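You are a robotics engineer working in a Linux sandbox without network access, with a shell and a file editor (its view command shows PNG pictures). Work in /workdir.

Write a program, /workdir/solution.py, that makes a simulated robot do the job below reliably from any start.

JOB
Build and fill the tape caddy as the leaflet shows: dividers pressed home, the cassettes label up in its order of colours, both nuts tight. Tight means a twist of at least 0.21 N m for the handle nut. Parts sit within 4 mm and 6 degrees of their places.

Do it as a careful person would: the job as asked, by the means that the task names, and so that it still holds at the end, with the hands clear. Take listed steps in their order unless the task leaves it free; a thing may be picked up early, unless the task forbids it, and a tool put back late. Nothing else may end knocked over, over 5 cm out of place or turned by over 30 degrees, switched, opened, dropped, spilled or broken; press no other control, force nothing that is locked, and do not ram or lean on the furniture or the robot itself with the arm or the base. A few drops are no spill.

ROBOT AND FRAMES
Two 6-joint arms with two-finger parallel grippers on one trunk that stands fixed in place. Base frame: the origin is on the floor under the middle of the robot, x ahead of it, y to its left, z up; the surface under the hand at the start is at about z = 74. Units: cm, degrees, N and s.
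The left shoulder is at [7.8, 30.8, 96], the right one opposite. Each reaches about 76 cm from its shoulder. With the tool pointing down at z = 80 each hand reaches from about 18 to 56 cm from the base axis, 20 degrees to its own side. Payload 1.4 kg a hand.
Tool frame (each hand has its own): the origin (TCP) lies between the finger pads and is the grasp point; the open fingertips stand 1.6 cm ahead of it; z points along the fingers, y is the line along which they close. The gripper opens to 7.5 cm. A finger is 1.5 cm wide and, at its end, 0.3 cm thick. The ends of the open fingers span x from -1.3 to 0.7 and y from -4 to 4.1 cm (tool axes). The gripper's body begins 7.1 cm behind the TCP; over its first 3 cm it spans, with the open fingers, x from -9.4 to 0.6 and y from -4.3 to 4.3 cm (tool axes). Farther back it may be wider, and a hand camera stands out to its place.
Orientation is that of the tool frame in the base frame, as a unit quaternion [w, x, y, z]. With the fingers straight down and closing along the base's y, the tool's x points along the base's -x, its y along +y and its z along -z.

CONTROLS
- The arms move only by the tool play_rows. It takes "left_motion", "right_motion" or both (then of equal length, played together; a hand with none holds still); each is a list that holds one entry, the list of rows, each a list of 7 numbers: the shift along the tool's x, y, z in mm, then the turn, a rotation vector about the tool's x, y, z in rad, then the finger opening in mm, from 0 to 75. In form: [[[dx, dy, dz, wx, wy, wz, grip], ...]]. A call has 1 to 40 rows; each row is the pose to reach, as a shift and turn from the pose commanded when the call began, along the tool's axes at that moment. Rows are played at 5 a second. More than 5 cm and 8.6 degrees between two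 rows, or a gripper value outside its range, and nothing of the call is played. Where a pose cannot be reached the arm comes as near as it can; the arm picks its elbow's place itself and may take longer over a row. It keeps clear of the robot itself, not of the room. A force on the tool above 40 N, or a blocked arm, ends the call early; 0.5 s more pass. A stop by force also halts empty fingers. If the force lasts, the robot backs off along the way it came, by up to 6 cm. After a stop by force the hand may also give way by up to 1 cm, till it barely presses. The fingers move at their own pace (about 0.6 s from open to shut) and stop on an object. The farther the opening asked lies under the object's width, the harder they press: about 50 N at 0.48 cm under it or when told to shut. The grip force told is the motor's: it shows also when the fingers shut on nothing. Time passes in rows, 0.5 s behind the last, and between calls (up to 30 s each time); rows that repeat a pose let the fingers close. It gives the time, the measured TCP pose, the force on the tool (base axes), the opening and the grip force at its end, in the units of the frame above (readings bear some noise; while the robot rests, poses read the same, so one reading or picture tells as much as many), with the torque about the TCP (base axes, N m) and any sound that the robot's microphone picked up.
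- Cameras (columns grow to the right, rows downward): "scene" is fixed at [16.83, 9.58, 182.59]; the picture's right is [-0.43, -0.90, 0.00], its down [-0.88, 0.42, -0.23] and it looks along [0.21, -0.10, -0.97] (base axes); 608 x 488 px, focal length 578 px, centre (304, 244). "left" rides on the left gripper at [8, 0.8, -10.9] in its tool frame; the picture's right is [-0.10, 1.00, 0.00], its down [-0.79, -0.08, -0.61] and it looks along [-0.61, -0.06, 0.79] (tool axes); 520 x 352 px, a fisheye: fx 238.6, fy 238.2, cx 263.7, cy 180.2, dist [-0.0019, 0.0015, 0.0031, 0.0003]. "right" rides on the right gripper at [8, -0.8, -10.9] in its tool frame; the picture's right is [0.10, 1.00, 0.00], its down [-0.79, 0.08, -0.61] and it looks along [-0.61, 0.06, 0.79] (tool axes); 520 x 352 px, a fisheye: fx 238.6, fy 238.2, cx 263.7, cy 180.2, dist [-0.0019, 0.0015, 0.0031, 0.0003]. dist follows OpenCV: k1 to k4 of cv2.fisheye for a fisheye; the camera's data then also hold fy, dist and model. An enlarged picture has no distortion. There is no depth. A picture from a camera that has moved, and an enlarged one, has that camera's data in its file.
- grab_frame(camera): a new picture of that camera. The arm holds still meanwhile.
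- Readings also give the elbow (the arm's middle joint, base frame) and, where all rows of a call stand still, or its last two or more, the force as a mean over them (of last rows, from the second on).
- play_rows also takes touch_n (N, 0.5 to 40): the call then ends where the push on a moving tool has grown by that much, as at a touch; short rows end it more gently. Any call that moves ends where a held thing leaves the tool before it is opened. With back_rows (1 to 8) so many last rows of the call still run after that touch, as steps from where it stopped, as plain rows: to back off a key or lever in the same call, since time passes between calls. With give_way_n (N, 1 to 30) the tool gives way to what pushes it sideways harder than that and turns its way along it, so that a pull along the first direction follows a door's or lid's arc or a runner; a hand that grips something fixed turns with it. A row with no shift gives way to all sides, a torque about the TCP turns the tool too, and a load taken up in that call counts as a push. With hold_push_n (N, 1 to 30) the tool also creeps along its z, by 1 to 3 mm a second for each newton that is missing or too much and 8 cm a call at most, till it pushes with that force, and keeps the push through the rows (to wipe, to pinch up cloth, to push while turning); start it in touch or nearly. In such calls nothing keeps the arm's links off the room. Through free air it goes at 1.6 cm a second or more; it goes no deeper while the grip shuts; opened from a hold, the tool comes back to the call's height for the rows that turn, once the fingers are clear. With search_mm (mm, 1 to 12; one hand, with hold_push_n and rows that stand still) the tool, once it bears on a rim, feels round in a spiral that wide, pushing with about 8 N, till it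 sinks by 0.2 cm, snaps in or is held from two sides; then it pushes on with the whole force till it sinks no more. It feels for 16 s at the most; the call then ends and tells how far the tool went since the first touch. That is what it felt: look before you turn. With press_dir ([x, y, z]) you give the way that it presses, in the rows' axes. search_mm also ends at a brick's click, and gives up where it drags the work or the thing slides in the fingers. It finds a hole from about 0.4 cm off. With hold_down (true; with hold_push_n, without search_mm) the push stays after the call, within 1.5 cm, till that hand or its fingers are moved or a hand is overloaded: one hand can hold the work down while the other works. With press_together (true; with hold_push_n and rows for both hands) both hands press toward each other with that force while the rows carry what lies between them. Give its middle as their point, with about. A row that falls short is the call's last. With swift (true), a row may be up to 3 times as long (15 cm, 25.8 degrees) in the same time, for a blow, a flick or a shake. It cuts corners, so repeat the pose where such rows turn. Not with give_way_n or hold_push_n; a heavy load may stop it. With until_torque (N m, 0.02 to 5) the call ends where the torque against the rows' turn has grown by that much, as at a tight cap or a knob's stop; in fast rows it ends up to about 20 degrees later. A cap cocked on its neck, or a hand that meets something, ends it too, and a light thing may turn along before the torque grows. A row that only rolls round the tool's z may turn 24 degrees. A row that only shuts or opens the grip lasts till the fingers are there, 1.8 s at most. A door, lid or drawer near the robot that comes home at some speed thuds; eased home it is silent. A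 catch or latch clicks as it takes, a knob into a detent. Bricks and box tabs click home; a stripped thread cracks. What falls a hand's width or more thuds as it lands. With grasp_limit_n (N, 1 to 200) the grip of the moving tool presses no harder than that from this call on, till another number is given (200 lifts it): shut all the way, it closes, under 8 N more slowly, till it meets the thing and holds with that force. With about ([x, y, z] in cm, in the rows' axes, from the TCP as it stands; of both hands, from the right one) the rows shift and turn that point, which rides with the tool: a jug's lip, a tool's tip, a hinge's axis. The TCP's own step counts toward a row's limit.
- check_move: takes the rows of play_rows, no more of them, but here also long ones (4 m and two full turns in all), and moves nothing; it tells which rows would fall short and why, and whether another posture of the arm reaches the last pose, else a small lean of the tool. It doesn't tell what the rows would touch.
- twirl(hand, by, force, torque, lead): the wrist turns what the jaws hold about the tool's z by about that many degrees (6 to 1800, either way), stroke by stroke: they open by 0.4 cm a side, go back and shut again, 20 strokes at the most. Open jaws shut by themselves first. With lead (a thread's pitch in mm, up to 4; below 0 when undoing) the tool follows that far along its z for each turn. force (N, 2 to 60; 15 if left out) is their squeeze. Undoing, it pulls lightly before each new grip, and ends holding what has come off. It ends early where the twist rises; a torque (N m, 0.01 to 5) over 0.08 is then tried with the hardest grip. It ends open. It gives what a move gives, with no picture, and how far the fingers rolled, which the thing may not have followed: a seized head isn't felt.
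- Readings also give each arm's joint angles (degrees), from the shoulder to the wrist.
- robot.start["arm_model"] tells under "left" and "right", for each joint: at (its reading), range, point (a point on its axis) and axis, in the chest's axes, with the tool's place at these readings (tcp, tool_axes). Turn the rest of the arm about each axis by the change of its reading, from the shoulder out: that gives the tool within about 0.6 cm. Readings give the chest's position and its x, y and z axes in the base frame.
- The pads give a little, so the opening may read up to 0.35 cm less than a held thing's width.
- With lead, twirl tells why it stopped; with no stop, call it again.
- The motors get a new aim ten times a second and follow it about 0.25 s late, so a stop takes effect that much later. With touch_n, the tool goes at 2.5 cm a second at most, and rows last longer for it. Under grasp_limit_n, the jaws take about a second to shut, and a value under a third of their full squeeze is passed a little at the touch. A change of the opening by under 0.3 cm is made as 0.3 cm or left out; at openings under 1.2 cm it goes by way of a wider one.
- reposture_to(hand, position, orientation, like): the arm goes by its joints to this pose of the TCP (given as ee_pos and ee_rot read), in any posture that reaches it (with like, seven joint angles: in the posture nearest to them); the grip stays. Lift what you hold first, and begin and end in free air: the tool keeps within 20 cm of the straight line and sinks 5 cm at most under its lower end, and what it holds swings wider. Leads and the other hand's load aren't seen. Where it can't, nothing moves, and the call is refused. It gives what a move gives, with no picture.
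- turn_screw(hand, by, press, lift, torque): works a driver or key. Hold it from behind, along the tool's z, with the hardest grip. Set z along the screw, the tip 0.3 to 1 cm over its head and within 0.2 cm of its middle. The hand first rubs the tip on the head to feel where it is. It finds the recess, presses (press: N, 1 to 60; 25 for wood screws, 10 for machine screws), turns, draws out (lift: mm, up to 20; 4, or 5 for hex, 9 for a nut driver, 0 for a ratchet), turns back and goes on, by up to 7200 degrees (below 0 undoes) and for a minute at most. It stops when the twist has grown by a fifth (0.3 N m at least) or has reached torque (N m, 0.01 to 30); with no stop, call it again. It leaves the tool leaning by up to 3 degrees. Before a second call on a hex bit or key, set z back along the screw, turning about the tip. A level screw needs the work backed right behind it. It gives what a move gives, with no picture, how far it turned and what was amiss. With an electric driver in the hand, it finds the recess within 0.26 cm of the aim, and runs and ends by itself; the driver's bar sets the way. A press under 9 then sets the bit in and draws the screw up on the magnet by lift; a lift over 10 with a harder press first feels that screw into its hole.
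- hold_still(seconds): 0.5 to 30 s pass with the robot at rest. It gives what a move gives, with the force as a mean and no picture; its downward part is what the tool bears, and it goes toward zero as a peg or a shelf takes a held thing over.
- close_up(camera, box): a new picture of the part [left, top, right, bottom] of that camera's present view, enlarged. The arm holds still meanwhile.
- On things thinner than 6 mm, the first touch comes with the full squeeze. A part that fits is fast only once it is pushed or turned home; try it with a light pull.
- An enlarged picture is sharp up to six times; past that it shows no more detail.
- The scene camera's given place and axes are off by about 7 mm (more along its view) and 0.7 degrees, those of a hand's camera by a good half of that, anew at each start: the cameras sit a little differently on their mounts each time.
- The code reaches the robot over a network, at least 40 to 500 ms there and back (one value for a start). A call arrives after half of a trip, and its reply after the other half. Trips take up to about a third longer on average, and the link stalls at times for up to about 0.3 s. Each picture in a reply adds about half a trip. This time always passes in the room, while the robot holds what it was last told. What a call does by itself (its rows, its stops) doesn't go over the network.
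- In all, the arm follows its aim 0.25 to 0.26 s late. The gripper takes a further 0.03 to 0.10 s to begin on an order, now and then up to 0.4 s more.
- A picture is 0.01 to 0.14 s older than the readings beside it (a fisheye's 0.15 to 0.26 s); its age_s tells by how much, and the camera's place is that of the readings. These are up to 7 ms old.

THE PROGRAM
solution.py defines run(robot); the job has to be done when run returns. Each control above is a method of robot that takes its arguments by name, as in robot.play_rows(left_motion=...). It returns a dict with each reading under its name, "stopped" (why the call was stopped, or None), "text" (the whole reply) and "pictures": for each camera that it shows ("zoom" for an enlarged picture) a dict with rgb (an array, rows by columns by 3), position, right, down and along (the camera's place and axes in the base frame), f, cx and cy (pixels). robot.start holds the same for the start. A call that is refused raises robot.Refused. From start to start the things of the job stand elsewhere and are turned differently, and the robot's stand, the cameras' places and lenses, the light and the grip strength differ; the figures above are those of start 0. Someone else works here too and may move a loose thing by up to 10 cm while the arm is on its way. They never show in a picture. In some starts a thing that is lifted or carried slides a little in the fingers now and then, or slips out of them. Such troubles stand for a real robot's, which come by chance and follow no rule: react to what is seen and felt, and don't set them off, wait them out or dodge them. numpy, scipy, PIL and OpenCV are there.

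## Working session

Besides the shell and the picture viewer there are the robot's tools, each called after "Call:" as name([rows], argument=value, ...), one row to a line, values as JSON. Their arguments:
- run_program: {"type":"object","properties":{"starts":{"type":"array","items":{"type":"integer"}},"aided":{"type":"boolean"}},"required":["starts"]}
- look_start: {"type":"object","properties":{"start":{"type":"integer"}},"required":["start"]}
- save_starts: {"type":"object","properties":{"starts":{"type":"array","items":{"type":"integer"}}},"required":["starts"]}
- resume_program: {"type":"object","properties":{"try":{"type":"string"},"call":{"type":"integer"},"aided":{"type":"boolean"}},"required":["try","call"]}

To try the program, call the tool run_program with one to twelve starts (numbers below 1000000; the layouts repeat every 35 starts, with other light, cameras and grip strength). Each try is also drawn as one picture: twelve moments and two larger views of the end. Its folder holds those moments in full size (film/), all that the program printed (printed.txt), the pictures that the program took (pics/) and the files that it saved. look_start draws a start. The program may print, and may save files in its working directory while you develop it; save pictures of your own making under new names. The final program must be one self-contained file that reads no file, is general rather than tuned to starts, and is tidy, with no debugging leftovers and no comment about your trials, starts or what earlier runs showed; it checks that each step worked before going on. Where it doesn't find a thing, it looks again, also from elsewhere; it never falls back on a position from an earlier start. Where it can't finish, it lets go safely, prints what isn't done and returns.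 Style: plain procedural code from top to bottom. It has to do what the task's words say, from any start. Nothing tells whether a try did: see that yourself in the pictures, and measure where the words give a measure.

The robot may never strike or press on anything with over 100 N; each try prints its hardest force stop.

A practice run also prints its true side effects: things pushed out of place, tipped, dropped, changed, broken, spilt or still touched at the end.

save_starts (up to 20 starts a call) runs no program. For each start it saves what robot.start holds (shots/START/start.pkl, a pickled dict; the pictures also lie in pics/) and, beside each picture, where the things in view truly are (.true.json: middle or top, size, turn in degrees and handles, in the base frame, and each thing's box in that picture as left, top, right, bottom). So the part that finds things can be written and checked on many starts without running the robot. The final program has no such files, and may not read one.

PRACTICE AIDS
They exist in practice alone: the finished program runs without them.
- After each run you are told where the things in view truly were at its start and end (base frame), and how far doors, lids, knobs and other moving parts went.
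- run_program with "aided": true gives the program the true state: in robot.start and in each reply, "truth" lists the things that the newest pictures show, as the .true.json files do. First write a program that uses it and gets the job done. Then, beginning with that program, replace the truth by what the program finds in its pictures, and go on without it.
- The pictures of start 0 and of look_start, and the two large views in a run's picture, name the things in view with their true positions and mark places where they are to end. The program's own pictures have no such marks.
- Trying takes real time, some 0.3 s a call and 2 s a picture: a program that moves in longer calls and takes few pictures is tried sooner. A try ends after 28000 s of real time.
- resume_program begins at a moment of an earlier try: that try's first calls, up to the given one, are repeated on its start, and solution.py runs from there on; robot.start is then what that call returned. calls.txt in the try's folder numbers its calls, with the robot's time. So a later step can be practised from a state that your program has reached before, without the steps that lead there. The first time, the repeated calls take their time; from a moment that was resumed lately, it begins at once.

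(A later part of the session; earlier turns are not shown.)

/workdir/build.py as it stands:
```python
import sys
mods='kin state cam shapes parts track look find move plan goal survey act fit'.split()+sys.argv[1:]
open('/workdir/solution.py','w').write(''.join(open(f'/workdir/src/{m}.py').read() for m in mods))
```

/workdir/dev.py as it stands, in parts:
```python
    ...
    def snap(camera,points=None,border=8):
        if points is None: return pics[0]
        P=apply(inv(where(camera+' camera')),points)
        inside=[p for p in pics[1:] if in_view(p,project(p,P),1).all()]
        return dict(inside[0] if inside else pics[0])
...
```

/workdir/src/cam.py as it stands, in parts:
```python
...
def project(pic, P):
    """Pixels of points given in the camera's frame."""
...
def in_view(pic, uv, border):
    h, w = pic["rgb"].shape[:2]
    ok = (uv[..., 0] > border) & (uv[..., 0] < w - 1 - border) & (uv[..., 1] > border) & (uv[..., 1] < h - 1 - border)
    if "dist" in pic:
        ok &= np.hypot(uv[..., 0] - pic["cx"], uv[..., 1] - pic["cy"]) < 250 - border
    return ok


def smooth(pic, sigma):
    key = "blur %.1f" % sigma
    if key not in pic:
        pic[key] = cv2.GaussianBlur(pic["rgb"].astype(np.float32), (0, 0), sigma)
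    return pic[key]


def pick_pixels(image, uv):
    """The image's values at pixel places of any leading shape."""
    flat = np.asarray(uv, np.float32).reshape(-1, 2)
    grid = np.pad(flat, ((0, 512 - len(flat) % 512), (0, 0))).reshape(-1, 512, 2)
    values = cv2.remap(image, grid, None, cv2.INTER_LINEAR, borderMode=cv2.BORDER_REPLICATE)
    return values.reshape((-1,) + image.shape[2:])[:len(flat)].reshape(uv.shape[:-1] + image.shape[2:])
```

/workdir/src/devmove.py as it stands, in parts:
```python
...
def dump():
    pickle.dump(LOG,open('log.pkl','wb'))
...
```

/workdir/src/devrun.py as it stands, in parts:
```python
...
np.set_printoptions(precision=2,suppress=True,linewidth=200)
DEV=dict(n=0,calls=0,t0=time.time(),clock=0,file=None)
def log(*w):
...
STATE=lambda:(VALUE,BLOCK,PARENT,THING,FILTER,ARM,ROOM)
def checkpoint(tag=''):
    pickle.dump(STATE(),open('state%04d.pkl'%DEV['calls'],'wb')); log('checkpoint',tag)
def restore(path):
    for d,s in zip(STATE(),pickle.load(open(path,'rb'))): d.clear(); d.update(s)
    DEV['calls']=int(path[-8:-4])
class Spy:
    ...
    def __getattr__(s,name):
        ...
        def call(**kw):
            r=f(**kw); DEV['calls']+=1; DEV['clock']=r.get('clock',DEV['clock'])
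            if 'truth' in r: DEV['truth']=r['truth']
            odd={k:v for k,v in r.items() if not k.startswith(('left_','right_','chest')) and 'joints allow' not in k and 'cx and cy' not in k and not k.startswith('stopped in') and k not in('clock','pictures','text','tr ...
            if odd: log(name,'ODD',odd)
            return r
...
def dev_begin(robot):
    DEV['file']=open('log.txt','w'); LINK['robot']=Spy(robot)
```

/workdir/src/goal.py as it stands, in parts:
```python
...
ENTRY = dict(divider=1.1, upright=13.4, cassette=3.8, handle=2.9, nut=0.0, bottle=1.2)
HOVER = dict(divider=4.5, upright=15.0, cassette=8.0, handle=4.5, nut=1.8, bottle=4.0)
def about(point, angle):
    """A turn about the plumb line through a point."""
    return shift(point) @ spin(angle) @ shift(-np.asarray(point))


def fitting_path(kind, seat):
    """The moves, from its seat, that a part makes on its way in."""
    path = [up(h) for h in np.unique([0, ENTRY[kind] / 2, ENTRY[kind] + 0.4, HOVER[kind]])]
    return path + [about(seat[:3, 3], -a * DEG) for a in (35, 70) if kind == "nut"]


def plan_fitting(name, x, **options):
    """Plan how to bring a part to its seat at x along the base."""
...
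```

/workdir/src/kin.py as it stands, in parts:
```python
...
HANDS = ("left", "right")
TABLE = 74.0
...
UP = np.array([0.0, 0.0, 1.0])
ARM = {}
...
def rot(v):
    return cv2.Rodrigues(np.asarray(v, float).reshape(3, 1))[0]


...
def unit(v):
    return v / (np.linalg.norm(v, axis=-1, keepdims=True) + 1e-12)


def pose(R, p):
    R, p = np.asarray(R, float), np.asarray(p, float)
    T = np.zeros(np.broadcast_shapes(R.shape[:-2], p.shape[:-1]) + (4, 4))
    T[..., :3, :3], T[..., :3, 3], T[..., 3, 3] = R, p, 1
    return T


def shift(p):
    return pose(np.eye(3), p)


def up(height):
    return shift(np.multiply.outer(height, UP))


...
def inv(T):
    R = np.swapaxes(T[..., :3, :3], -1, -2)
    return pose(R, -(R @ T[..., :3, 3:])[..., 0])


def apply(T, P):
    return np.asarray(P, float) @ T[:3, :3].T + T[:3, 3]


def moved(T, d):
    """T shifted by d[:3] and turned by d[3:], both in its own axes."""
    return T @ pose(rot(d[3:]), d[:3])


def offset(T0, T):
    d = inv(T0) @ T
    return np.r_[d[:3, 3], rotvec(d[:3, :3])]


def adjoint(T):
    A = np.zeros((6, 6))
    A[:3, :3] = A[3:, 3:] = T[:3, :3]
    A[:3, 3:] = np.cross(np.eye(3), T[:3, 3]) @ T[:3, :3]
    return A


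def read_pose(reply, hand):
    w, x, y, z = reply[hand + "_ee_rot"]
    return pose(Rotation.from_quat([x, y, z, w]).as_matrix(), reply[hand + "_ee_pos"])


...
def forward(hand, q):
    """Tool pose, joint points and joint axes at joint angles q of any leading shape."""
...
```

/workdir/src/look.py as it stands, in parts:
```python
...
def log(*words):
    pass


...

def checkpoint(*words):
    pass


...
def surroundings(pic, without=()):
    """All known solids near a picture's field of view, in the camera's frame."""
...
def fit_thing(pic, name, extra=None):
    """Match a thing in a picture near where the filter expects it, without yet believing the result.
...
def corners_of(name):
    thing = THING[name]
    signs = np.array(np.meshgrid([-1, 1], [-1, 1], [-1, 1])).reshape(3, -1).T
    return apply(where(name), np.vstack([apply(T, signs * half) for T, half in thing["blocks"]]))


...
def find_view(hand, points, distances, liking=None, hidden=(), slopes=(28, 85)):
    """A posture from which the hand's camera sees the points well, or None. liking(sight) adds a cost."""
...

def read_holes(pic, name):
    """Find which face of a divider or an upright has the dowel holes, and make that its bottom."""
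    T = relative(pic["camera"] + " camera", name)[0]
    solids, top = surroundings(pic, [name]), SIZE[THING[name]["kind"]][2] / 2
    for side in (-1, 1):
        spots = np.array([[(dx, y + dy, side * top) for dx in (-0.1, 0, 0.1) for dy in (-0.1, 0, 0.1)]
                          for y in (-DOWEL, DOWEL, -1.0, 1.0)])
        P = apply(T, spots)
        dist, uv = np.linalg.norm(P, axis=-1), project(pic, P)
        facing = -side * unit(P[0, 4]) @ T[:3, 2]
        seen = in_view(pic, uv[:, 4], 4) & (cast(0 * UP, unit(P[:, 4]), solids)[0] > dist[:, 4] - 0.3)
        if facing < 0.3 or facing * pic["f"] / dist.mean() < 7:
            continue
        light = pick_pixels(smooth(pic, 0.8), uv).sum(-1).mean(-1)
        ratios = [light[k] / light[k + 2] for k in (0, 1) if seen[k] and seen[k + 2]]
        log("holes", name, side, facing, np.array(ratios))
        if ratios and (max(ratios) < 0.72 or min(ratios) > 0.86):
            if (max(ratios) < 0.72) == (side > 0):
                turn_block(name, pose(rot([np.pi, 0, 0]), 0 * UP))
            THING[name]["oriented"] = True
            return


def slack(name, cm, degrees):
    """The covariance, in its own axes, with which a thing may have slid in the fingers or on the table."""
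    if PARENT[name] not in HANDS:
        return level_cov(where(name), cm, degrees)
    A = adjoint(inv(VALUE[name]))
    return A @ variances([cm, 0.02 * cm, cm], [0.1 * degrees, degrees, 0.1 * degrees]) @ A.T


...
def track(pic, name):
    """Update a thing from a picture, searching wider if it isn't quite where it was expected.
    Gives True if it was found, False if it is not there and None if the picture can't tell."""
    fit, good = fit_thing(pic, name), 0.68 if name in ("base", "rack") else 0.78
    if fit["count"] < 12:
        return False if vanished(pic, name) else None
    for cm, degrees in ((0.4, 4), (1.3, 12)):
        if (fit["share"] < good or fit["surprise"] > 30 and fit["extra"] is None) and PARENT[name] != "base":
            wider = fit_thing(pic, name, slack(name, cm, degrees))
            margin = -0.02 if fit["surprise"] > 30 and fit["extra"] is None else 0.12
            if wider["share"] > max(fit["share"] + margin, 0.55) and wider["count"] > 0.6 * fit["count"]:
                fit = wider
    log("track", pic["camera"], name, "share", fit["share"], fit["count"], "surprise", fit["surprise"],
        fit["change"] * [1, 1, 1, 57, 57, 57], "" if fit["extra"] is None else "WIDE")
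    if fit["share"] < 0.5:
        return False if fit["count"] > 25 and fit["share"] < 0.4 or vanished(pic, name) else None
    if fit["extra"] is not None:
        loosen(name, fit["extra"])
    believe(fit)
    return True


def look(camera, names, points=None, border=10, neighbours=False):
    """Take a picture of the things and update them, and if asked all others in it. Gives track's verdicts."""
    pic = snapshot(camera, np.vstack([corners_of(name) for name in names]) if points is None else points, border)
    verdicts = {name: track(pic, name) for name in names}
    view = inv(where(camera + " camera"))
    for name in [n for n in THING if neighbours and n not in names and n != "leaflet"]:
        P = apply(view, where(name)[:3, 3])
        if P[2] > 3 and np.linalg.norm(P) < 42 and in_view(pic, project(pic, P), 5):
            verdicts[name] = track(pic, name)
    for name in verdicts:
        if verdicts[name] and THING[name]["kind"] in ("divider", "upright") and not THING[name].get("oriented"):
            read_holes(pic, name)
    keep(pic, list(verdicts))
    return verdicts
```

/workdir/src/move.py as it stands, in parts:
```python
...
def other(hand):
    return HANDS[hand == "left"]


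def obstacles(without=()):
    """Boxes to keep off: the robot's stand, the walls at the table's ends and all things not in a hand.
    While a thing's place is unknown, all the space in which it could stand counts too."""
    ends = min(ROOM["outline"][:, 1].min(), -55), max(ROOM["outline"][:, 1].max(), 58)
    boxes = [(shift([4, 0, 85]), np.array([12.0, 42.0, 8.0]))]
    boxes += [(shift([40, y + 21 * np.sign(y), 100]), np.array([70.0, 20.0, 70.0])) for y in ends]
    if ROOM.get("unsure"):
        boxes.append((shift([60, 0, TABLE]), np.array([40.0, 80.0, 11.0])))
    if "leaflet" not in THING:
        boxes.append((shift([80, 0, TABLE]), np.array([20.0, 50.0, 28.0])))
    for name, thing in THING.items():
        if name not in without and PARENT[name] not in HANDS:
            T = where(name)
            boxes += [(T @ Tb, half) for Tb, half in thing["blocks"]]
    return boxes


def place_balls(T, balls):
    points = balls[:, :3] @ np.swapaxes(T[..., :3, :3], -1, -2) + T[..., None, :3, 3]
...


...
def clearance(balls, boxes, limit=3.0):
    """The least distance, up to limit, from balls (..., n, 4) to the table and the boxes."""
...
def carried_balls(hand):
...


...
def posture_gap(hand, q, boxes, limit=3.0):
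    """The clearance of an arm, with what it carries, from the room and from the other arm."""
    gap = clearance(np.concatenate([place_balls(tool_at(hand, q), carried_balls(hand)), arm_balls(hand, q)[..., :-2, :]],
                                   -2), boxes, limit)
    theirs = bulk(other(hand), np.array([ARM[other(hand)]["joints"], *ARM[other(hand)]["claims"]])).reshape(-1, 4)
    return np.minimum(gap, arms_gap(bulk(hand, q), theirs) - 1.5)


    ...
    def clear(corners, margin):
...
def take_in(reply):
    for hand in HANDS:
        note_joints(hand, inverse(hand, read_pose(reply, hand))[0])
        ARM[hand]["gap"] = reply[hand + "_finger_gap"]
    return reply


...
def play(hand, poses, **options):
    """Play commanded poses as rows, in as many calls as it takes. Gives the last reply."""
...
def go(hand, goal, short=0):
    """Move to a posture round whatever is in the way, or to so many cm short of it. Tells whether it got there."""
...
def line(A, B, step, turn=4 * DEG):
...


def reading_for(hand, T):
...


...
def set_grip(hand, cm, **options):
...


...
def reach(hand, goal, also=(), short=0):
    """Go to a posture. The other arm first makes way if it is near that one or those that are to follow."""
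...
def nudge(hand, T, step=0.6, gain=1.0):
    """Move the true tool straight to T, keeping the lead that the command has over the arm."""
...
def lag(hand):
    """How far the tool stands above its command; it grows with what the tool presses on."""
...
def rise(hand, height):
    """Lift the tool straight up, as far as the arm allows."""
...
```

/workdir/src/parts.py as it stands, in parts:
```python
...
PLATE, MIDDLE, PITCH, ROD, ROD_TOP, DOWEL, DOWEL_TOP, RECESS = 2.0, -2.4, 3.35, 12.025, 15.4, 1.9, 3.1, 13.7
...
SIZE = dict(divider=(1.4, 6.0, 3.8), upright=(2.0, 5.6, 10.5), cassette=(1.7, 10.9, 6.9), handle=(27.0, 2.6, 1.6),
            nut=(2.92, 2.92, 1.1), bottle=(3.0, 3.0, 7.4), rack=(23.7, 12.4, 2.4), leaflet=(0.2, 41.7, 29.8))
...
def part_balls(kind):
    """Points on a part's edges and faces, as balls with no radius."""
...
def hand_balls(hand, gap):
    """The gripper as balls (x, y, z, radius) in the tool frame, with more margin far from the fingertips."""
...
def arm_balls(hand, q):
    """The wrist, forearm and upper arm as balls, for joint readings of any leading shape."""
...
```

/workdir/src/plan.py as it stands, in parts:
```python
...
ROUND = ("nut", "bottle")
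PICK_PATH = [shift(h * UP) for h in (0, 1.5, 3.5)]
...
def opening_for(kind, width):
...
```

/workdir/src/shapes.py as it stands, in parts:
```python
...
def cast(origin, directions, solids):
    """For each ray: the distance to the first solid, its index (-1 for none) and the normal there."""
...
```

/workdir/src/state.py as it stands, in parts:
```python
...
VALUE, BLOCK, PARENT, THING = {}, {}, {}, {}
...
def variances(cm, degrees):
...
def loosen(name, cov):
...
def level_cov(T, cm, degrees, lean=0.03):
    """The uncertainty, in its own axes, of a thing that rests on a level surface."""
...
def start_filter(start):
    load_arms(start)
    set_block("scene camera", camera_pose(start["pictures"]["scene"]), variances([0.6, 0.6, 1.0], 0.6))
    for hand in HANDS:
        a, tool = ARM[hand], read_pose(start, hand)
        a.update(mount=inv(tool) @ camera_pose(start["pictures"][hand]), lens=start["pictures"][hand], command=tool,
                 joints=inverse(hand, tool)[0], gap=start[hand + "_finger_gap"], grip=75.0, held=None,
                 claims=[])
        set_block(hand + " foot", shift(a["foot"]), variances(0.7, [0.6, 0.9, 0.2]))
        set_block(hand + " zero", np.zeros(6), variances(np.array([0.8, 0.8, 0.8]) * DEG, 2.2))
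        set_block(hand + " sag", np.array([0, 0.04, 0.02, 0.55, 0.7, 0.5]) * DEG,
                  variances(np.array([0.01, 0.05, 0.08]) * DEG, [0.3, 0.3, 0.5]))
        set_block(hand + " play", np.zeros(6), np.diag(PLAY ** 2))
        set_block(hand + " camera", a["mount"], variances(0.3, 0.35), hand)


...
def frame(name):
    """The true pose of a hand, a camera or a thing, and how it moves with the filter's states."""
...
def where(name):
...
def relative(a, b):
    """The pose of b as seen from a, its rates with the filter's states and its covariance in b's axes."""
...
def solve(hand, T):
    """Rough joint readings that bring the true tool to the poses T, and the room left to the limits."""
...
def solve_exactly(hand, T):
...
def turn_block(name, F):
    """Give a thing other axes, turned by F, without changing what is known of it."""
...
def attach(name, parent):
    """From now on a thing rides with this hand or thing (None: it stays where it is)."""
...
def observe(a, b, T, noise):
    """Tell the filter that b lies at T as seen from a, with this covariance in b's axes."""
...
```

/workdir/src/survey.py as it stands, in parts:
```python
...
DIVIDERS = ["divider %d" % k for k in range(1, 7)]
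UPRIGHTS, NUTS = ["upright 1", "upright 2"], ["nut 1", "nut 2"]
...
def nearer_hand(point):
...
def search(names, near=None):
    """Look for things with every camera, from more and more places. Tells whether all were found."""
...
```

```bash
cd /workdir && cat > sub.py <<'E'
def sub(f,a,b,n=1):
    f='/workdir/src/'+f; s=open(f).read(); assert s.count(a)==n,(f,a,s.count(a)); open(f,'w').write(s.replace(a,b))
def between(f,a,b,new):
    f='/workdir/src/'+f; s=open(f).read(); i=s.index(a); j=s.index(b,i) if b else len(s); open(f,'w').write(s[:i]+new+s[j:])
E
python - <<'E'
from sub import *
sub('move.py','''    boxes = [(shift([4, 0, 85]), np.array([12.0, 42.0, 8.0]))]
''','''    boxes = [(shift([4, 0, 85]), np.array([13.0, 50.0, 8.0]))] + [(shift([6, y, 96]), np.full(3, 9.0)) for y in (-30, 30)]
''')
sub('move.py','arm_balls(hand, q)[..., :-2, :]]','arm_balls(hand, q)[..., :-3, :]]')
sub('move.py','''        ARM[hand]["gap"] = reply[hand + "_finger_gap"]
''','''        ARM[hand]["gap"] = reply[hand + "_finger_gap"]
        ARM[hand]["force"] = np.array(reply.get(hand + "_mean force", reply[hand + "_force"]))
''')
sub('state.py','''                 claims=[])''','''                 claims=[], force=np.zeros(3))''')
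between('look.py','def read_holes','def slack','''def read_holes(pic, name):
    """Find which face of a divider or an upright has the dowel holes, and make that its bottom.
    A clearer view overrules an earlier one."""
    T = relative(pic["camera"] + " camera", name)[0]
    solids, top = surroundings(pic, [name]), SIZE[THING[name]["kind"]][2] / 2
    for side in (-1, 1):
        spots = np.array([[(dx, y + dy, side * top) for dx in (-0.1, 0, 0.1) for dy in (-0.1, 0, 0.1)]
                          for y in (-DOWEL, DOWEL, -1.0, 1.0, -2.55, 2.55)])
        P = apply(T, spots)
        dist, uv = np.linalg.norm(P, axis=-1), project(pic, P)
        facing = -side * unit(P[0, 4]) @ T[:3, 2]
        seen = in_view(pic, uv[:, 4], 4) & (cast(0 * UP, unit(P[:, 4]), solids)[0] > dist[:, 4] - 0.3)
        if facing < 0.5 or facing * pic["f"] / dist.mean() < 10:
            continue
        light = pick_pixels(smooth(pic, 0.8), uv).sum(-1).mean(-1)
        ratios = [2 * light[k] / (light[k + 2] + light[k + 4]) for k in (0, 1) if seen[k::2].all()]
        clarity = facing * len(ratios) * (1.5 if ratios and max(ratios) < 0.75 else 1)
        log("holes", name, side, facing, np.array(ratios), THING[name].get("oriented"))
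        if clarity > THING[name].get("oriented", 0.7) and (max(ratios) < 0.75 or min(ratios) > 0.92):
            if (max(ratios) < 0.75) == (side > 0):
                turn_block(name, pose(rot([np.pi, 0, 0]), 0 * UP))
            THING[name]["oriented"] = min(clarity, 1.4)


''')
between('look.py','    for cm, degrees in ((0.4, 4), (1.3, 12)):','    log("track"','''    for cm, degrees in ((0.4, 4), (1.3, 12)):
        strained = fit["surprise"] > 30 and fit["extra"] is None
        if (fit["share"] < good or strained) and PARENT[name] != "base":
            wider = fit_thing(pic, name, slack(name, cm, degrees))
            gain = (wider["share"] - 0.3) * wider["count"] - (fit["share"] - 0.3) * fit["count"]
            if wider["share"] > 0.6 and wider["count"] > 15 and gain > (-1 if strained else 5 + 0.1 * fit["count"]):
                fit = wider
''')
sub('look.py','''    for name in verdicts:
        if verdicts[name] and THING[name]["kind"] in ("divider", "upright") and not THING[name].get("oriented"):
''','''    for name in verdicts:
        if holes and verdicts[name] and THING[name]["kind"] in ("divider", "upright") and PARENT[name] != "base":
''')
sub('look.py','border=10, neighbours=False):','border=10, neighbours=False, holes=False):')
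sub('look.py','''    verdicts = {name: track(pic, name) for name in names}''','''    dump(pic, names)
    verdicts = {name: track(pic, name) for name in names}''')
sub('look.py','''def checkpoint(*words):''','''def dump(*words):
    pass


def checkpoint(*words):''')
sub('devrun.py','''def checkpoint(tag=''):
''','''def dump(pic,names):
    if DEV.get('dump') and len(names)>1: pickle.dump((STATE(),pic,names),open('look%04d.pkl'%DEV['calls'],'wb'))
def checkpoint(tag=''):
    pickle.dump(DEV['rec'],open('rec.pkl','wb'))
''')
sub('devrun.py','file=None)','file=None,rec=[])')
sub('devrun.py',"'truth','taken')","'truth','taken','stops so far')")
sub('devrun.py','''            if odd: log''','''            if name=='play_rows':
                h='left' if 'left_motion' in kw else 'right'; row=np.array(kw[h+'_motion'][0][-1]); C=moved(ARM[h]['command'],np.r_[row[:3]/10,row[3:6]])
                DEV['rec'].append((DEV['calls'],h,sys._getframe(2).f_code.co_name,sys._getframe(3).f_code.co_name,C,read_pose(r,h),r.get(h+'_mean force',r[h+'_force']),r[h+'_wrist_torque'],r[h+'_finger_gap']))
            if odd: log''')
E
cat > src/act.py <<'E'


# ---------------------------------------------------------------- picking up and putting down

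SQUEEZE = dict(divider=200, upright=200, handle=200, cassette=20, nut=30, bottle=12)
LAST_SEEN = {}


def load(hand):
    """How hard the tool presses down, in about N, judged by the motors' torque and by how far it lags."""
    return 0.6 * ARM[hand]["force"][2] + 6 * lag(hand)


def settle(hand, goal, points, tolerance):
    """Correct the tool's pose till points that ride with it are this near to their places."""
    for _ in range(7):
        miss = np.linalg.norm((apply(where(hand), points) - apply(goal, points)) * [1, 1, 0.3], axis=1).max()
        if miss < tolerance or np.linalg.norm(ARM[hand]["force"]) > 14:
            break
        nudge(hand, goal, gain=1.0 if miss > 0.3 else 0.75)
        tolerance *= 1.12
    log("settled", _, miss, ARM[hand]["force"])


def sink(hand, depth, step=0.5, give=0.0):
    """Move the command straight down, whatever the tool meets, and sideways by a share of where it is pushed."""
    T, command = where(hand), ARM[hand]["command"]
    aside = give * (forward(hand, ARM[hand]["joints"])[0] - command)[:3, 3] * [1, 1, 0]
    goal = shift(aside) @ command @ inv(reading_for(hand, T)) @ reading_for(hand, up(-depth) @ T)
    return play(hand, line(command, goal, step) + [goal])


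def workable(hand, T, path, name, opening):
    """Whether the arm can follow a path without the gripper or the arm touching other things."""
    there = np.array(path) @ T
    q, room = solve(hand, there)
    balls = [place_balls(there, hand_balls(hand, round(opening, 1))), arm_balls(hand, q)[..., :5, :]]
    return room.min() > 0.3 and clearance(np.concatenate(balls, -2), obstacles([name])).min() > 0.03


def hover_height(hand, T, least):
    """The lowest height over a tool pose at which the hand is in free air, or the freest within reach."""
    heights = least + np.arange(0, 7, 0.75)
    q, room = solve(hand, up(heights) @ T)
    gap = clearance(place_balls(up(heights) @ T, carried_balls(hand)), obstacles(), 1.5)
    return heights[np.argmax(np.where(np.minimum.accumulate(room) > 0.5, gap, -9))]


def holding(name):
    return name in THING and PARENT[name] in HANDS and ARM[PARENT[name]]["gap"] > THING[name]["width"] - 0.5


def forget(name):
    """A thing isn't where it was thought to be: from now on its place is unknown."""
    log("LOST", name)
    LAST_SEEN[name] = where(name)[:3, 3] * [1, 1, 0] + TABLE * UP
    if PARENT[name] in HANDS:
        ARM[PARENT[name]].update(held=None, grip=75.0)
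    PARENT[name] = None
    del THING[name]


def check_things(camera, names, **options):
    """Look, and forget the things that are gone. Tells whether all are still there."""
    gone = [name for name, verdict in look(camera, names, holes=True, **options).items()
            if verdict is False and PARENT[name] is None and name not in ("base", "rack")]
    for name in gone:
        forget(name)
    return not gone


def check_hold(name):
    """Look how a part lies in the fingers now. Tells whether it is still there."""
    if not holding(name):
        forget(name)
        return False
    loosen(name, slack(name, 0.04, 0.5))
    look(PARENT[name], [name], holes=True)
    return True


def pick(name, hand, start, G, width):
    """Grip a part and lift it. Tells whether that worked."""
    kind, a = THING[name]["kind"], ARM[hand]
    turn_block(name, pose((inv(where(name)) @ start)[:3, :3], 0 * UP) if kind in ROUND else np.eye(4))
    a["grip"] = 10 * opening_for(kind, width)
    tips = np.array([(0, s * a["grip"] / 20, 1.5) for s in (-1, 1)])
    for short in (12, 0):
        T = where(name) @ G
        height = hover_height(hand, T, 2.0)
        if not reach(hand, solve_exactly(hand, up(height) @ T), [solve_exactly(hand, T)], short):
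            return False
        loosen(name, slack(name, 0.03, 0.3))
        if not check_things(hand, [name], neighbours=True, border=120 if short else 30):
            return False
        if np.abs(offset(T, where(name) @ G) / [1, 1, 1, 0.2, 0.2, 0.2]).max() > 1.2:
            return False
        if not workable(hand, where(name) @ G, PICK_PATH, name, a["grip"] / 10):
            log("not workable")
            return False
    settle(hand, up(height) @ where(name) @ G, tips, 0.2)
    for level in np.linspace(height, 0, int(height / 1.3) + 2)[1:]:
        nudge(hand, up(level) @ where(name) @ G)
        if load(hand) > 8:
            log("BLOCKED on pick", level, lag(hand), a["force"])
            rise(hand, height)
            return False
    look(hand, [name])
    settle(hand, where(name) @ G, tips, 0.13)
    set_grip(hand, 0, grasp_limit_n=SQUEEZE[kind])
    log("gripped", name, a["gap"], width)
    if not width - 0.4 < a["gap"] < width + 0.25:
        set_grip(hand, opening_for(kind, width))
        loosen(name, slack(name, 0.4, 6))
        rise(hand, height)
        return False
    take_hold(name, hand, width)
    rise(hand, 8.5 if kind == "cassette" else 3.5)
    return check_hold(name)


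def take_hold(name, hand, width):
    """Tell the filter that the fingers have shut on a part, which lies flat and centred between them."""
    attach(name, hand)
    ARM[hand]["held"], THING[name]["width"] = name, width
    T = VALUE[name]
    A = adjoint(inv(T))
    loosen(name, A @ variances([0.03, 0.3, 0.03], [3, 0.6, 3]) @ A.T)
    axis = T[:3, np.argmax(np.abs(T[1, :3]))]
    T = pose(rot(np.cross(axis * np.sign(axis[1]), [0, 1, 0])), 0 * UP) @ T
    observe(hand, name, shift([0, -T[1, 3], 0]) @ T, A @ variances([5, 0.04, 5], [0.4, 30, 0.4]) @ A.T)


def let_go(name, parent, rest, noise):
    """Open the fingers; the part then rests at about this pose in its new parent's frame. Lifts the hand clear."""
    hand = PARENT[name]
    if load(hand) > 4:
        sink(hand, 0.05 - lag(hand))
    attach(name, parent)
    loosen(name, variances(0.1, 1.5))
    observe(parent, name, rest, noise)
    ARM[hand]["held"] = None
    set_grip(hand, opening_for(THING[name]["kind"], THING[name]["width"]))
    rise(hand, hover_height(hand, where(hand), 3.0) + 0.5)


def put(name, goal):
    """Set a held part down on the table. Tells whether that worked."""
    hand = PARENT[name]
    T = goal @ inv(VALUE[name])
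    height = hover_height(hand, T, 2.5)
    there = reach(hand, solve_exactly(hand, up(height) @ T), [solve_exactly(hand, T)])
    if not check_hold(name) or not there:
        return False
    T = goal @ inv(VALUE[name])
    if not workable(hand, T, PICK_PATH, name, opening_for(THING[name]["kind"], THING[name]["width"])):
        log("not workable")
        return False
    nudge(hand, up(0.55) @ T, 1.0)
    settle(hand, up(0.55) @ T, apply(VALUE[name], part_balls(THING[name]["kind"])[::5, :3]), 0.25)
    free = load(hand)
    for _ in range(7):
        sink(hand, 0.22, 0.15)
        log("put", where(name)[2, 3] - goal[2, 3], lag(hand), ARM[hand]["force"], load(hand) - free)
        if load(hand) > free + 4 or where(name)[2, 3] < goal[2, 3] - 0.12:
            break
    let_go(name, None, goal, level_cov(goal, 5, 30))
    return check_things(hand, [name], border=30)
E
cat > src/fit.py <<'E'


# ---------------------------------------------------------------- fitting a part to the base

def lower_corners(name):
    corners = corners_of(name)
    return corners[np.argsort(corners[:, 2])[:4]]


def doubt(name):
    """The standard error, sideways, of a held part's lower corners against the base."""
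    T, _, cov = relative("base", name)
    J = [T[:2, :3] @ np.c_[np.eye(3), -np.cross(np.eye(3), p)] for p in apply(inv(where(name)), lower_corners(name))]
    return max(np.linalg.eigvalsh(j @ cov @ j.T).max() for j in J) ** 0.5


def tool_for(name, seat, height=0.0):
    """The tool's pose that holds a part so high over its seat."""
    return up(height) @ where("base") @ seat @ inv(VALUE[name])


def height_over(name, seat):
    return relative("base", name)[0][2, 3] - seat[2, 3]


def watch(name, seat):
    """Bring the free hand's camera to where it sees a held part from the side. Tells whether it got there."""
    hand, points = PARENT[name], corners_of(name)
    own = unit((points.mean(0) - where(hand + " camera")[:3, 3]) * [1, 1, 0])
    ARM[hand]["claims"] = [solve_exactly(hand, tool_for(name, seat, h)) for h in (0, 3)]
    ARM[other(hand)]["grip"] = 75.0
    q = find_view(other(hand), points, (20, 34), lambda sight: 3 * (sight @ own) ** 2, [name], (15, 60))
    there = q is not None and go(other(hand), q)
    ARM[hand]["claims"] = []
    return there


def sight_in(name, seat, cameras):
    """Measure where a held part stands against the base."""
    for camera in cameras:
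        points = np.vstack([corners_of(name), lower_corners(name) - 2.0 * UP])
        if camera in HANDS:
            look(camera, ["base"], points, 200)
        look(camera, ["base", name], points, 40 if camera == "scene" else 20)
        log("sighted", camera, "doubt %.3f" % doubt(name), offset(seat, relative("base", name)[0]) * [1, 1, 1, 57, 57, 57])


def lower(name, seat):
    """Lower a held part till it is on its seat or something stops it. Tells whether it got all the way."""
    hand, kind = PARENT[name], THING[name]["kind"]
    free = min(load(hand), 2.0)
    for _ in range(30):
        height = height_over(name, seat)
        if height < -0.15 or load(hand) > free + (4 if height < 0.3 else 7.5) or not holding(name):
            break
        guided = height < ENTRY[kind] - 0.5
        sink(hand, np.clip(height - 1.2, 0.35, 1.3) if guided else 0.35, 0.3, 0.5 * guided)
        log("sink", lag(hand), ARM[hand]["force"], load(hand) - free, offset(seat, relative("base", name)[0]) * [10, 10, 10, 57, 57, 57])
    return holding(name) and height_over(name, seat) < (0.6 if kind in ("divider", "upright") else 0.35)


def wiggle(name):
    """Rub a blocked part round in widening circles till it sinks. Tells whether it did."""
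    hand = PARENT[name]
    centre, point, top = ARM[hand]["command"], where(name)[:3, 3], where(name)[2, 3]
    for half_turn in range(7):
        angles = (half_turn + np.arange(1, 7) / 6) * np.pi
        radii = 0.15 + 0.022 * angles
        play(hand, [shift(r * np.array([np.cos(a), np.sin(a), 0])) @ about(point, 0.04 * r * np.sin(1.6 * a)) @ centre
                    for a, r in zip(angles, radii)])
        log("wiggle", where(name)[2, 3] - top, ARM[hand]["force"], (where(name)[:3, 3] - point) * 10)
        if where(name)[2, 3] < top - 0.22 or not holding(name):
            sink(hand, 0, give=0.8)
            return True
    play(hand, [centre] * 2)
    return False


def press(name, seat):
    """Push a held part home. Tells whether it was heard to snap."""
    hand = PARENT[name]
    for _ in range(14):
        reply = sink(hand, 0.25, 0.15)
        log("press", height_over(name, seat), lag(hand), ARM[hand]["force"], reply.get("heard"))
        if reply.get("heard") or reply["stopped"] or ARM[hand]["force"][2] > 31:
            break
    return bool(reply.get("heard"))


def fit(name, goal):
    """Lower a held part into its seat and let go. Tells whether it went home."""
    hand, kind = PARENT[name], THING[name]["kind"]
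    seat = inv(where("base")) @ goal
    beside = kind == "cassette" and abs(seat[0, 3] - MIDDLE) > 2.5 * PITCH
    aside = where("base")[:3, 0] * np.sign(MIDDLE - seat[0, 3]) * beside

    def line_up(height, tolerance, shy=0.0):
        settle(hand, shift(shy * aside) @ tool_for(name, seat, height), apply(inv(where(hand)), lower_corners(name)), tolerance)

    q = solve_exactly(hand, shift(1.2 * aside) @ tool_for(name, seat, HOVER[kind]))
    there = reach(hand, q, [solve_exactly(hand, tool_for(name, seat))])
    if not check_hold(name) or not there:
        return False
    if not workable(hand, tool_for(name, seat), fitting_path(kind, goal), name, opening_for(kind, THING[name]["width"])):
        log("not workable")
        return False
    sight_in(name, seat, [hand])
    line_up(HOVER[kind], 0.25, 1.0)
    nudge(hand, shift(0.35 * aside) @ tool_for(name, seat, ENTRY[kind] + 0.55), 0.8)
    for attempt in range(3):
        sight_in(name, seat, [hand, "scene"])
        if (attempt or doubt(name) > 0.03) and watch(name, seat):
            sight_in(name, seat, [other(hand)])
        VALUE[name] = moved(VALUE[name], DEV.pop("spoil", np.zeros(6)))
        line_up(ENTRY[kind] + 0.35, 0.06)
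        if lower(name, seat) or holding(name) and wiggle(name) and lower(name, seat):
            snapped = kind in ("divider", "upright") and press(name, seat)
            let_go(name, "base", seat, variances(0.08, 0.8 if kind not in ROUND else [0.8, 0.8, 30]))
            sight_in(name, seat, [hand])
            log("FITTED", name, snapped, offset(seat, VALUE[name]) * [10, 10, 10, 57, 57, 57])
            return True
        log("BLOCKED", name, height_over(name, seat))
        if holding(name):
            sink(hand, height_over(name, seat) - lag(hand) - ENTRY[kind] - 0.6)
            loosen(name, slack(name, 0.1, 1.5))
            loosen("base", slack("base", 0.1, 0.3))
        if not check_hold(name) or np.abs(offset(seat, relative("base", name)[0])[3:]).max() > 0.4:
            break
    if holding(name):
        rise(hand, HOVER[kind] - ENTRY[kind])
    return False


def orient(name):
    """Look at a divider's or an upright's end faces till it is known which one has the dowel holes."""
    half = np.array(SIZE[THING[name]["kind"]]) / 2
    for k in range(8):
        if name not in THING or THING[name].get("oriented"):
            return name in THING
        T = where(name)
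        hand = nearer_hand(T[:3, 3]) if k % 4 < 3 else other(nearer_hand(T[:3, 3]))
        side = np.sign(T[2, 2]) if abs(T[2, 2]) > 0.7 else np.sign(T[:3, 2] @ (ARM[hand]["foot"] - T[:3, 3])) * (-1) ** k
        face = apply(T, [(0, y, side * half[2]) for y in (-2.6, -1.9, -1.0, 1.0, 1.9, 2.6)])
        q = find_view(hand, face, (16, 32), lambda sight: 15 * np.maximum(0.68 + side * sight @ T[:3, 2], 0), [name], (20, 88))
        if q is not None and reach(hand, q):
            check_things(hand, [name], border=90, neighbours=True)
            if name in THING and not THING[name].get("oriented"):
                check_things(hand, [name], border=15)
    return False


def install(name, x):
    """Bring a part to its seat at x along the base, with as many regrasps as it takes. Tells whether it is there."""
    for _ in range(14):
        if name not in THING and not search([name], LAST_SEEN.get(name)):
            return False
        if THING[name]["kind"] in ("divider", "upright") and not orient(name):
            continue
        cost, steps = plan_fitting(name, x)
        log("PLAN", name, cost, [(s[0], float(s[3]), s[4][:3, 3].round(1).tolist()) for s in steps])
        if not steps:
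            return False
        hand, start, G, width, goal = steps[0]
        if not holding(name) and not pick(name, hand, start, G, width):
            continue
        if len(steps) > 1:
            put(name, goal)
        elif fit(name, goal):
            return True
    return False
E
cat > src/exp6.py <<'E'
def run(robot):
    dev_begin(robot); restore('/workdir/runs/015_start0/state0128.pkl'); DEV['dump']=1
    for n in DIVIDERS: THING[n].pop('oriented',0)
    for n in UPRIGHTS: THING[n]['oriented']=1.4
    try:
        for k,name in enumerate(['divider 6','divider 1','divider 2','divider 3','divider 4']):
            if k==2: DEV['spoil']=np.array([0,0.25,0,0,0,0])
            if k==3: DEV['spoil']=np.array([0.2,-0.1,0,0,0,0])
            log('INSTALL',name,install(name,MIDDLE+PITCH*(k-1.5))); checkpoint()
        for name,s in zip(UPRIGHTS,(-1,1)):
            log('INSTALL',name,install(name,MIDDLE+s*ROD)); checkpoint()
    except Exception: log(traceback.format_exc())
E
python build.py devrun exp6
cat > lg.sh <<'E'
#!/bin/bash
# lg.sh run [pattern-to-drop]
grep -Ev "${2:-track|settled|sighted|checkpoint|put |sink|holes|gripped}" /workdir/runs/$1/log.txt | cut -c1-${3:-200}
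E
chmod +x lg.sh
```

```text
(no output)
```

Call:
resume_program(try="015_start0", call=128)

```text
start 0: the program ran to its end; ended at 1078 s after 561 calls; force stops 0; side effects: none; picture: runs/017_start0/film.png
truly, at the start (base frame, cm): caddy base middle [45.0, -1.0, 81.7], turned -90.0 degrees; caddy upright middle [44.5, -25.1, 79.2], turned -116.0 degrees; caddy upright middle [44.5, -33.1, 79.2], turned -112.0 degrees; caddy handle middle [32.9, -5.9, 74.8], turned 80.0 degrees; head cleaner bottle middle [31.7, -24.2, 77.7], turned -170.0 degrees; green cassette middle [36.6, 28.6, 78.0], turned -83.0 degrees; red cassette middle [35.3, 38.4, 78.0], turned -83.0 degrees; blue cassette middle [37.4, 22.0, 78.0], turned -83.0 degrees; yellow cassette middle [36.1, 31.8, 78.0], turned -83.0 degrees; purple cassette middle [34.9, 41.6, 78.0], turned -83.0 degrees; orange cassette middle [37.0, 25.3, 78.0], turned -83.0 degrees; black cassette middle [35.7, 35.1, 78.0], turned -83.0 degrees; tape divider middle [38.0, -24.4, 74.7], turned 0.0 degrees; tape divider middle [54.5, -38.0, 74.7], turned 166.0 degrees; tape divider middle [31.2, -31.5, 74.7], turned -102.0 degrees; tape divider middle [57.1, 4.8, 74.7], turned 44.0 degrees
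truly, at the end (base frame, cm): caddy base middle [45.4, -1.0, 81.7], turned -89.0 degrees; caddy upright middle [45.6, -10.6, 81.2], turned -89.0 degrees; caddy upright middle [45.2, 13.5, 81.2], turned -89.0 degrees; caddy handle middle [32.9, -5.9, 74.8], turned 80.0 degrees; head cleaner bottle middle [31.7, -24.2, 77.7], turned -170.0 degrees; green cassette middle [36.6, 28.6, 78.0], turned -83.0 degrees; red cassette middle [35.3, 38.4, 78.0], turned -83.0 degrees; blue cassette middle [37.4, 22.0, 78.0], turned -83.0 degrees; yellow cassette middle [36.1, 31.8, 78.0], turned -83.0 degrees; purple cassette middle [34.9, 41.6, 78.0], turned -83.0 degrees; orange cassette middle [37.0, 25.3, 78.0], turned -83.0 degrees; black cassette middle [35.7, 35.1, 78.0], turned -83.0 degrees; tape divider middle [45.2, 9.8, 77.9], turned -88.0 degrees; tape divider middle [45.5, -6.9, 77.9], turned -89.0 degrees; tape divider middle [45.3, 6.5, 77.9], turned -89.0 degrees; tape divider middle [45.4, 3.1, 77.9], turned -89.0 degrees
```

```bash
cd /workdir && ./lg.sh 017_start0; grep -E "WIDE|holes" runs/017_start0/log.txt | cut -c1-150 | head -50
```

```text
[130 220s 2] PLAN divider 6 4.81 [('right', 6.0, [48.0, -48.0, 75.9]), ('right', 1.4, [46.0, 6.9, 77.9])]
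[155 260s 3] PLAN divider 6 1.67 [('right', 1.4, [46.0, 6.9, 77.9])]
[193 315s 5] press -0.0555 0.793 [-0.7  0.6  7.9] None
[194 316s 5] play_rows ODD {'heard': 'snap'}
[194 316s 5] press -0.185 0.912 [-1.8  0.2  9. ] snap
[199 322s 5] FITTED divider 6 True [-0.02 -0.26 -0.2  -0.79  0.06 -0.07]
[199 322s 5] INSTALL divider 6 True
[212 354s 8] PLAN divider 1 5.65 [('left', 3.8, [30.0, 6.0, 77.0]), ('right', 1.4, [46.0, 3.5, 77.9])]
[239 399s 10] PLAN divider 1 2.45 [('right', 1.4, [46.0, 3.5, 77.9])]
[272 451s 12] press -0.0314 0.781 [-7.7 -1.3  8.3] None
[273 452s 12] press -0.0847 0.96 [-9.  -2.2 11.7] None
[274 453s 12] play_rows ODD {'heard': 'snap'}
[274 453s 12] press -0.199 1.09 [-12.2  -3.2  16.7] snap
[279 459s 12] FITTED divider 1 True [-0.24 -0.52  0.32  0.34 -0.06  0.13]
[279 459s 12] INSTALL divider 1 True
[282 463s 15] PLAN divider 2 6.72 [('right', 6.0, [30.0, -34.5, 74.7]), ('right', 6.0, [49.5, -48.0, 75.9]), ('right', 1.4, [46.0, 0.2, 77.9])]
[305 504s 17] PLAN divider 2 4.22 [('right', 6.0, [49.5, -48.0, 75.9]), ('right', 1.4, [46.0, 0.2, 77.9])]
[329 547s 18] PLAN divider 2 1.56 [('right', 1.4, [46.0, 0.2, 77.9])]
[358 589s 20] wiggle 0.0205 [2.9 1.2 7.8] [-0.83  0.65  0.2 ]
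[359 591s 20] wiggle 0.0115 [1.3 1.2 8.9] [ 0.35 -0.07  0.12]
[360 593s 20] wiggle 0.00403 [3.5 0.9 9.2] [-1.22  1.17  0.04]
[361 595s 20] wiggle 0.0211 [-3.3 -2.7  5.2] [ 0.53 -0.74  0.21]
[362 596s 20] wiggle -0.0155 [-1.5 -1.9  5.6] [-1.27  1.17 -0.16]
[363 598s 20] wiggle 0.0307 [0.7 0.9 9.3] [1.45 0.59 0.31]
[364 600s 20] wiggle 0.0127 [ 3.7  1.4 10.5] [-1.8   1.78  0.13]
[365 602s 20] BLOCKED divider 2 0.926
[384 627s 21] press -0.0398 0.676 [ 1.4  1.3 10.4] None
[385 628s 21] press -0.0995 0.866 [ 1.5  0.6 12. ] None
[386 629s 21] press -0.14 1.08 [ 2.   1.2 14.4] None
[387 631s 21] play_rows ODD {'heard': 'snap'}
[387 631s 21] press -0.288 1.17 [-1.8 -1.7 13. ] snap
[392 636s 22] FITTED divider 2 True [-0.17 -0.08  0.16  0.46  0.27  0.05]
[392 636s 22] INSTALL divider 2 True
[394 642s 23] PLAN divider 3 4.16 [('right', 6.0, [30.0, -37.5, 75.9]), ('right', 1.4, [46.0, -3.2, 77.9])]
[416 679s 24] PLAN divider 3 1.51 [('right', 1.4, [45.9, -3.2, 77.9])]
[444 719s 26] wiggle -0.0221 [2.6 0.3 6.9] [-0.32  0.4  -0.22]
[445 721s 26] wiggle -0.0549 [-1.9 -2.2  4.5] [ 1.44 -1.4  -0.55]
[446 723s 26] wiggle -0.0476 [4.  1.6 7.7] [-0.66  0.34 -0.48]
[447 725s 26] wiggle -0.0122 [2.5 1.5 6.9] [ 1.33 -1.11 -0.12]
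[448 727s 26] wiggle -0.0498 [3.5 1.3 9.9] [-0.81  0.81 -0.5 ]
[449 729s 26] wiggle -0.06 [-2.7 -2.5  4.4] [ 1.47  0.25 -0.6 ]
[450 730s 26] wiggle -0.036 [ 5.5  1.3 10.3] [-1.22  0.78 -0.36]
[451 732s 26] BLOCKED divider 3 0.989
[467 749s 27] wiggle 0.00334 [ 3.1  1.6 10.1] [-0.74  0.32  0.03]
[468 751s 27] wiggle -0.0159 [-2.9 -2.2  5. ] [ 0.05  0.48 -0.16]
[469 753s 27] wiggle 0.0323 [ 3.9  1.1 11.5] [-0.93  1.13  0.32]
[470 755s 27] wiggle -0.00354 [-3.  -2.4  7.1] [ 0.47 -0.29 -0.04]
[471 757s 27] wiggle 0.0432 [ 3.7  2.3 10.3] [-1.38  1.37  0.43]
[472 759s 27] wiggle 0.00608 [-3.6 -2.6  5.9] [0.75 0.16 0.06]
[473 761s 27] wiggle 0.0403 [ 4.   0.1 11. ] [-1.83  0.75  0.4 ]
[474 762s 27] BLOCKED divider 3 0.783
[490 779s 28] press -0.0878 0.507 [-1.  -1.5  3. ] None
[491 780s 28] press -0.178 0.666 [-1.6 -0.9  7.7] None
[492 782s 28] press -0.228 0.866 [-1.7 -1.   9.8] None
[493 783s 28] press -0.258 1.09 [ 0.3 -0.8 13.1] None
[494 785s 28] play_rows ODD {'heard': 'snap'}
[494 785s 28] press -0.378 1.22 [ 3.2  0.7 16.3] snap
[499 790s 29] FITTED divider 3 True [-0.25  0.   -0.2   0.72 -0.18 -0.13]
[499 790s 29] INSTALL divider 3 True
[501 796s 29] PLAN divider 4 4.98 [('right', 3.8, [43.5, -45.0, 77.0]), ('right', 1.4, [45.9, -6.5, 77.9])]
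[525 833s 30] PLAN divider 4 2.43 [('right', 1.4, [45.9, -6.5, 77.9])]
[553 881s 32] wiggle 0.00498 [-5.6 -0.4  9.8] [0.69 0.73 0.05]
[554 883s 32] wiggle -0.079 [-14.   -3.7  14.8] [ 2.7   0.18 -0.79]
[555 885s 32] wiggle -0.134 [1.  0.9 0. ] [ 0.47  0.97 -1.34]
[556 887s 32] wiggle -0.608 [-2.8 -1.   1.3] [ 1.95  0.66 -6.08]
[560 892s 32] press -0.0965 0.754 [-10.   -1.9  11.8] None
[561 894s 32] press -0.156 0.932 [-13.1  -2.1  16.4] None
[562 895s 32] press -0.16 1.15 [-14.8  -1.7  17.4] None
[563 896s 32] press -0.202 1.34 [-18.4  -2.3  22.1] None
[564 898s 32] play_rows ODD {'heard': 'snap'}
[564 898s 32] press -0.365 1.4 [-15.9  -3.7  19.2] snap
[569 904s 32] FITTED divider 4 True [-0.43 -2.24 -0.68 -0.24 -0.22  0.48]
[569 904s 32] INSTALL divider 4 True
[569 904s 33] PLAN upright 1 1.89 [('right', 2.0, [46.0, 13.9, 81.3])]
[616 975s 34] press 0.0973 0.463 [-0.1  0.2  0.5] None
[617 977s 34] press -0.0736 0.542 [-0.5 -0.1  2.9] None
[618 978s 34] press -0.101 0.751 [-1.2 -0.3  3.6] None
[619 980s 34] press -0.138 0.941 [-1.7 -1.1  5.1] None
[620 981s 34] press -0.149 1.16 [-2.1 -0.9  6.6] None
[621 982s 34] press -0.228 1.31 [-5.2 -2.3  9.4] None
[622 984s 34] press -0.261 1.51 [-8.1 -4.8 11.3] None
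[623 985s 34] press -0.291 1.71 [-8.5 -5.1 12.3] None
[624 986s 34] press -0.306 1.93 [-9.8 -2.4 12.9] None
[625 988s 34] press -0.319 2.15 [-10.5  -3.3  16.3] None
[626 989s 34] press -0.344 2.34 [-11.8  -5.1  17.1] None
[627 990s 34] press -0.379 2.53 [-13.8  -4.4  19.5] None
[628 992s 34] press -0.393 2.74 [-15.4  -3.8  20.5] None
[629 993s 34] press -0.422 2.94 [-16.3  -5.9  21.5] None
[634 1000s 35] FITTED upright 1 False [-0.22  1.32  0.31 -0.35  0.01 -0.4 ]
[634 1000s 35] INSTALL upright 1 True
[634 1000s 35] PLAN upright 2 1.62 [('right', 2.0, [46.4, -10.1, 81.2])]
[676 1058s 36] press -0.0633 0.518 [0.2 0.8 9.8] None
[677 1060s 36] press -0.13 0.697 [-2.2  0.2 13.6] None
[678 1061s 36] press -0.157 0.917 [-2.8 -0.9 15.3] None
[679 1063s 36] press -0.234 1.09 [-4.9 -1.6 21.7] None
[680 1064s 36] press -0.34 1.23 [-7.8 -2.2 26.2] None
[681 1065s 36] press -0.564 1.25 [-7.2 -1.9 26.4] None
[682 1067s 36] press -0.73 1.33 [-7.8 -2.5 25.3] None
[683 1068s 36] press -0.8 1.51 [-9.9 -2.7 30.3] None
[684 1069s 37] press -0.93 1.63 [-11.   -3.6  33.5] None
[689 1077s 37] FITTED upright 2 False [ 0.08  0.61 -0.22  0.04 -0.    0.46]
[689 1077s 37] INSTALL upright 2 True
[130 220s 1] holes divider 6 -1 0.894 [1.01 1.01] None
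[132 224s 2] holes divider 6 1 0.872 [1.   0.97] 1.4
[134 227s 3] holes divider 6 1 0.934 [0.97 0.97] 1.4
[142 236s 3] holes divider 6 1 0.975 [0.98 0.98] 1.4
[145 246s 3] holes divider 6 1 0.976 [1. 1.] 1.4
[155 260s 3] holes divider 6 1 0.987 [1.   1.19] 1.4
[157 265s 3] holes divider 6 1 0.715 [0.98 1.  ] 1.4
[159 268s 3] holes divider 6 1 0.607 [0.99 0.99] 1.4
[201 326s 5] track left nut 2 share 0.818 22 surprise 227 [ 0.3  -0.38 -0.03  0.02 -0.01  0.  ] WIDE
[205 334s 6] track right nut 1 share 0.9 20 surprise 122 [-0.55 -0.46 -0.04 -0.02  0.02  0.01] WIDE
[205 334s 6] track right nut 2 share 0.957 23 surprise 96.6 [-0.38  0.23  0.02  0.02 -0.02 -0.  ] WIDE
[211 354s 7] track left nut 2 share 0.92 25 surprise 319 [ 0.62  0.35 -0.05  0.   -0.01  0.01] WIDE
[212 354s 7] holes divider 1 1 0.558 [0.74] None
[214 361s 8] track left nut 2 share 1 22 surprise 148 [-0.04 -0.51 -0.03 -0.01  0.01  0.01] WIDE
[259 433s 11] track right base share 0.698 368 surprise 27.2 [ 0.16  0.07  0.03 -0.07 -0.11 -0.32] WIDE
[279 459s 12] track right base share 0.618 272 surprise 8.22 [ 0.    0.02  0.   -0.03 -0.03  0.26] WIDE
[282 463s 13] holes divider 2 1 0.696 [1.02 1.02] None
[284 471s 16] holes upright 2 1 0.888 [1.01 0.99] 1.4
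[331 552s 18] holes divider 2 1 0.779 [1.01] 1.39
[333 554s 18] holes divider 2 1 0.843 [1.   0.95] 1.39
[340 564s 19] holes divider 2 1 0.756 [1.17 0.98] 1.4
[367 603s 20] holes divider 2 1 0.762 [1.16 1.02] 1.4
[394 642s 22] holes divider 3 -1 0.73 [1.01 1.01] None
[418 685s 24] holes divider 3 1 0.96 [1.   0.98] 1.4
[420 687s 25] holes divider 3 1 0.884 [1.22 0.98] 1.4
[428 697s 25] holes divider 3 1 0.811 [1.44 1.03] 1.4
[430 704s 25] holes divider 3 1 0.813 [1.11 0.93] 1.4
[439 711s 26] track left base share 0.619 257 surprise 2.56 [-0.04  0.01  0.03  0.01 -0.03  0.01] WIDE
[459 738s 27] track left base share 0.629 232 surprise 7.78 [-0.05  0.01  0.05  0.06 -0.06 -0.06] WIDE
[501 796s 29] holes divider 4 1 0.686 [0.98 1.02] None
[501 796s 29] holes upright 1 1 0.663 [1.06] 1.4
[503 801s 29] holes upright 1 1 0.763 [1.03 1.03] 1.4
[527 839s 30] holes upright 1 1 0.8 [] 1.4
[593 936s 34] track scene base share 0.662 136 surprise 1.31e+03 [-0.06  0.36  0.01  0.01 -0.01  1.01] WIDE
[636 1004s 35] holes upright 2 1 0.727 [1.   0.98] 1.4
[638 1007s 35] holes upright 2 1 0.611 [0.96 1.  ] 1.4
```

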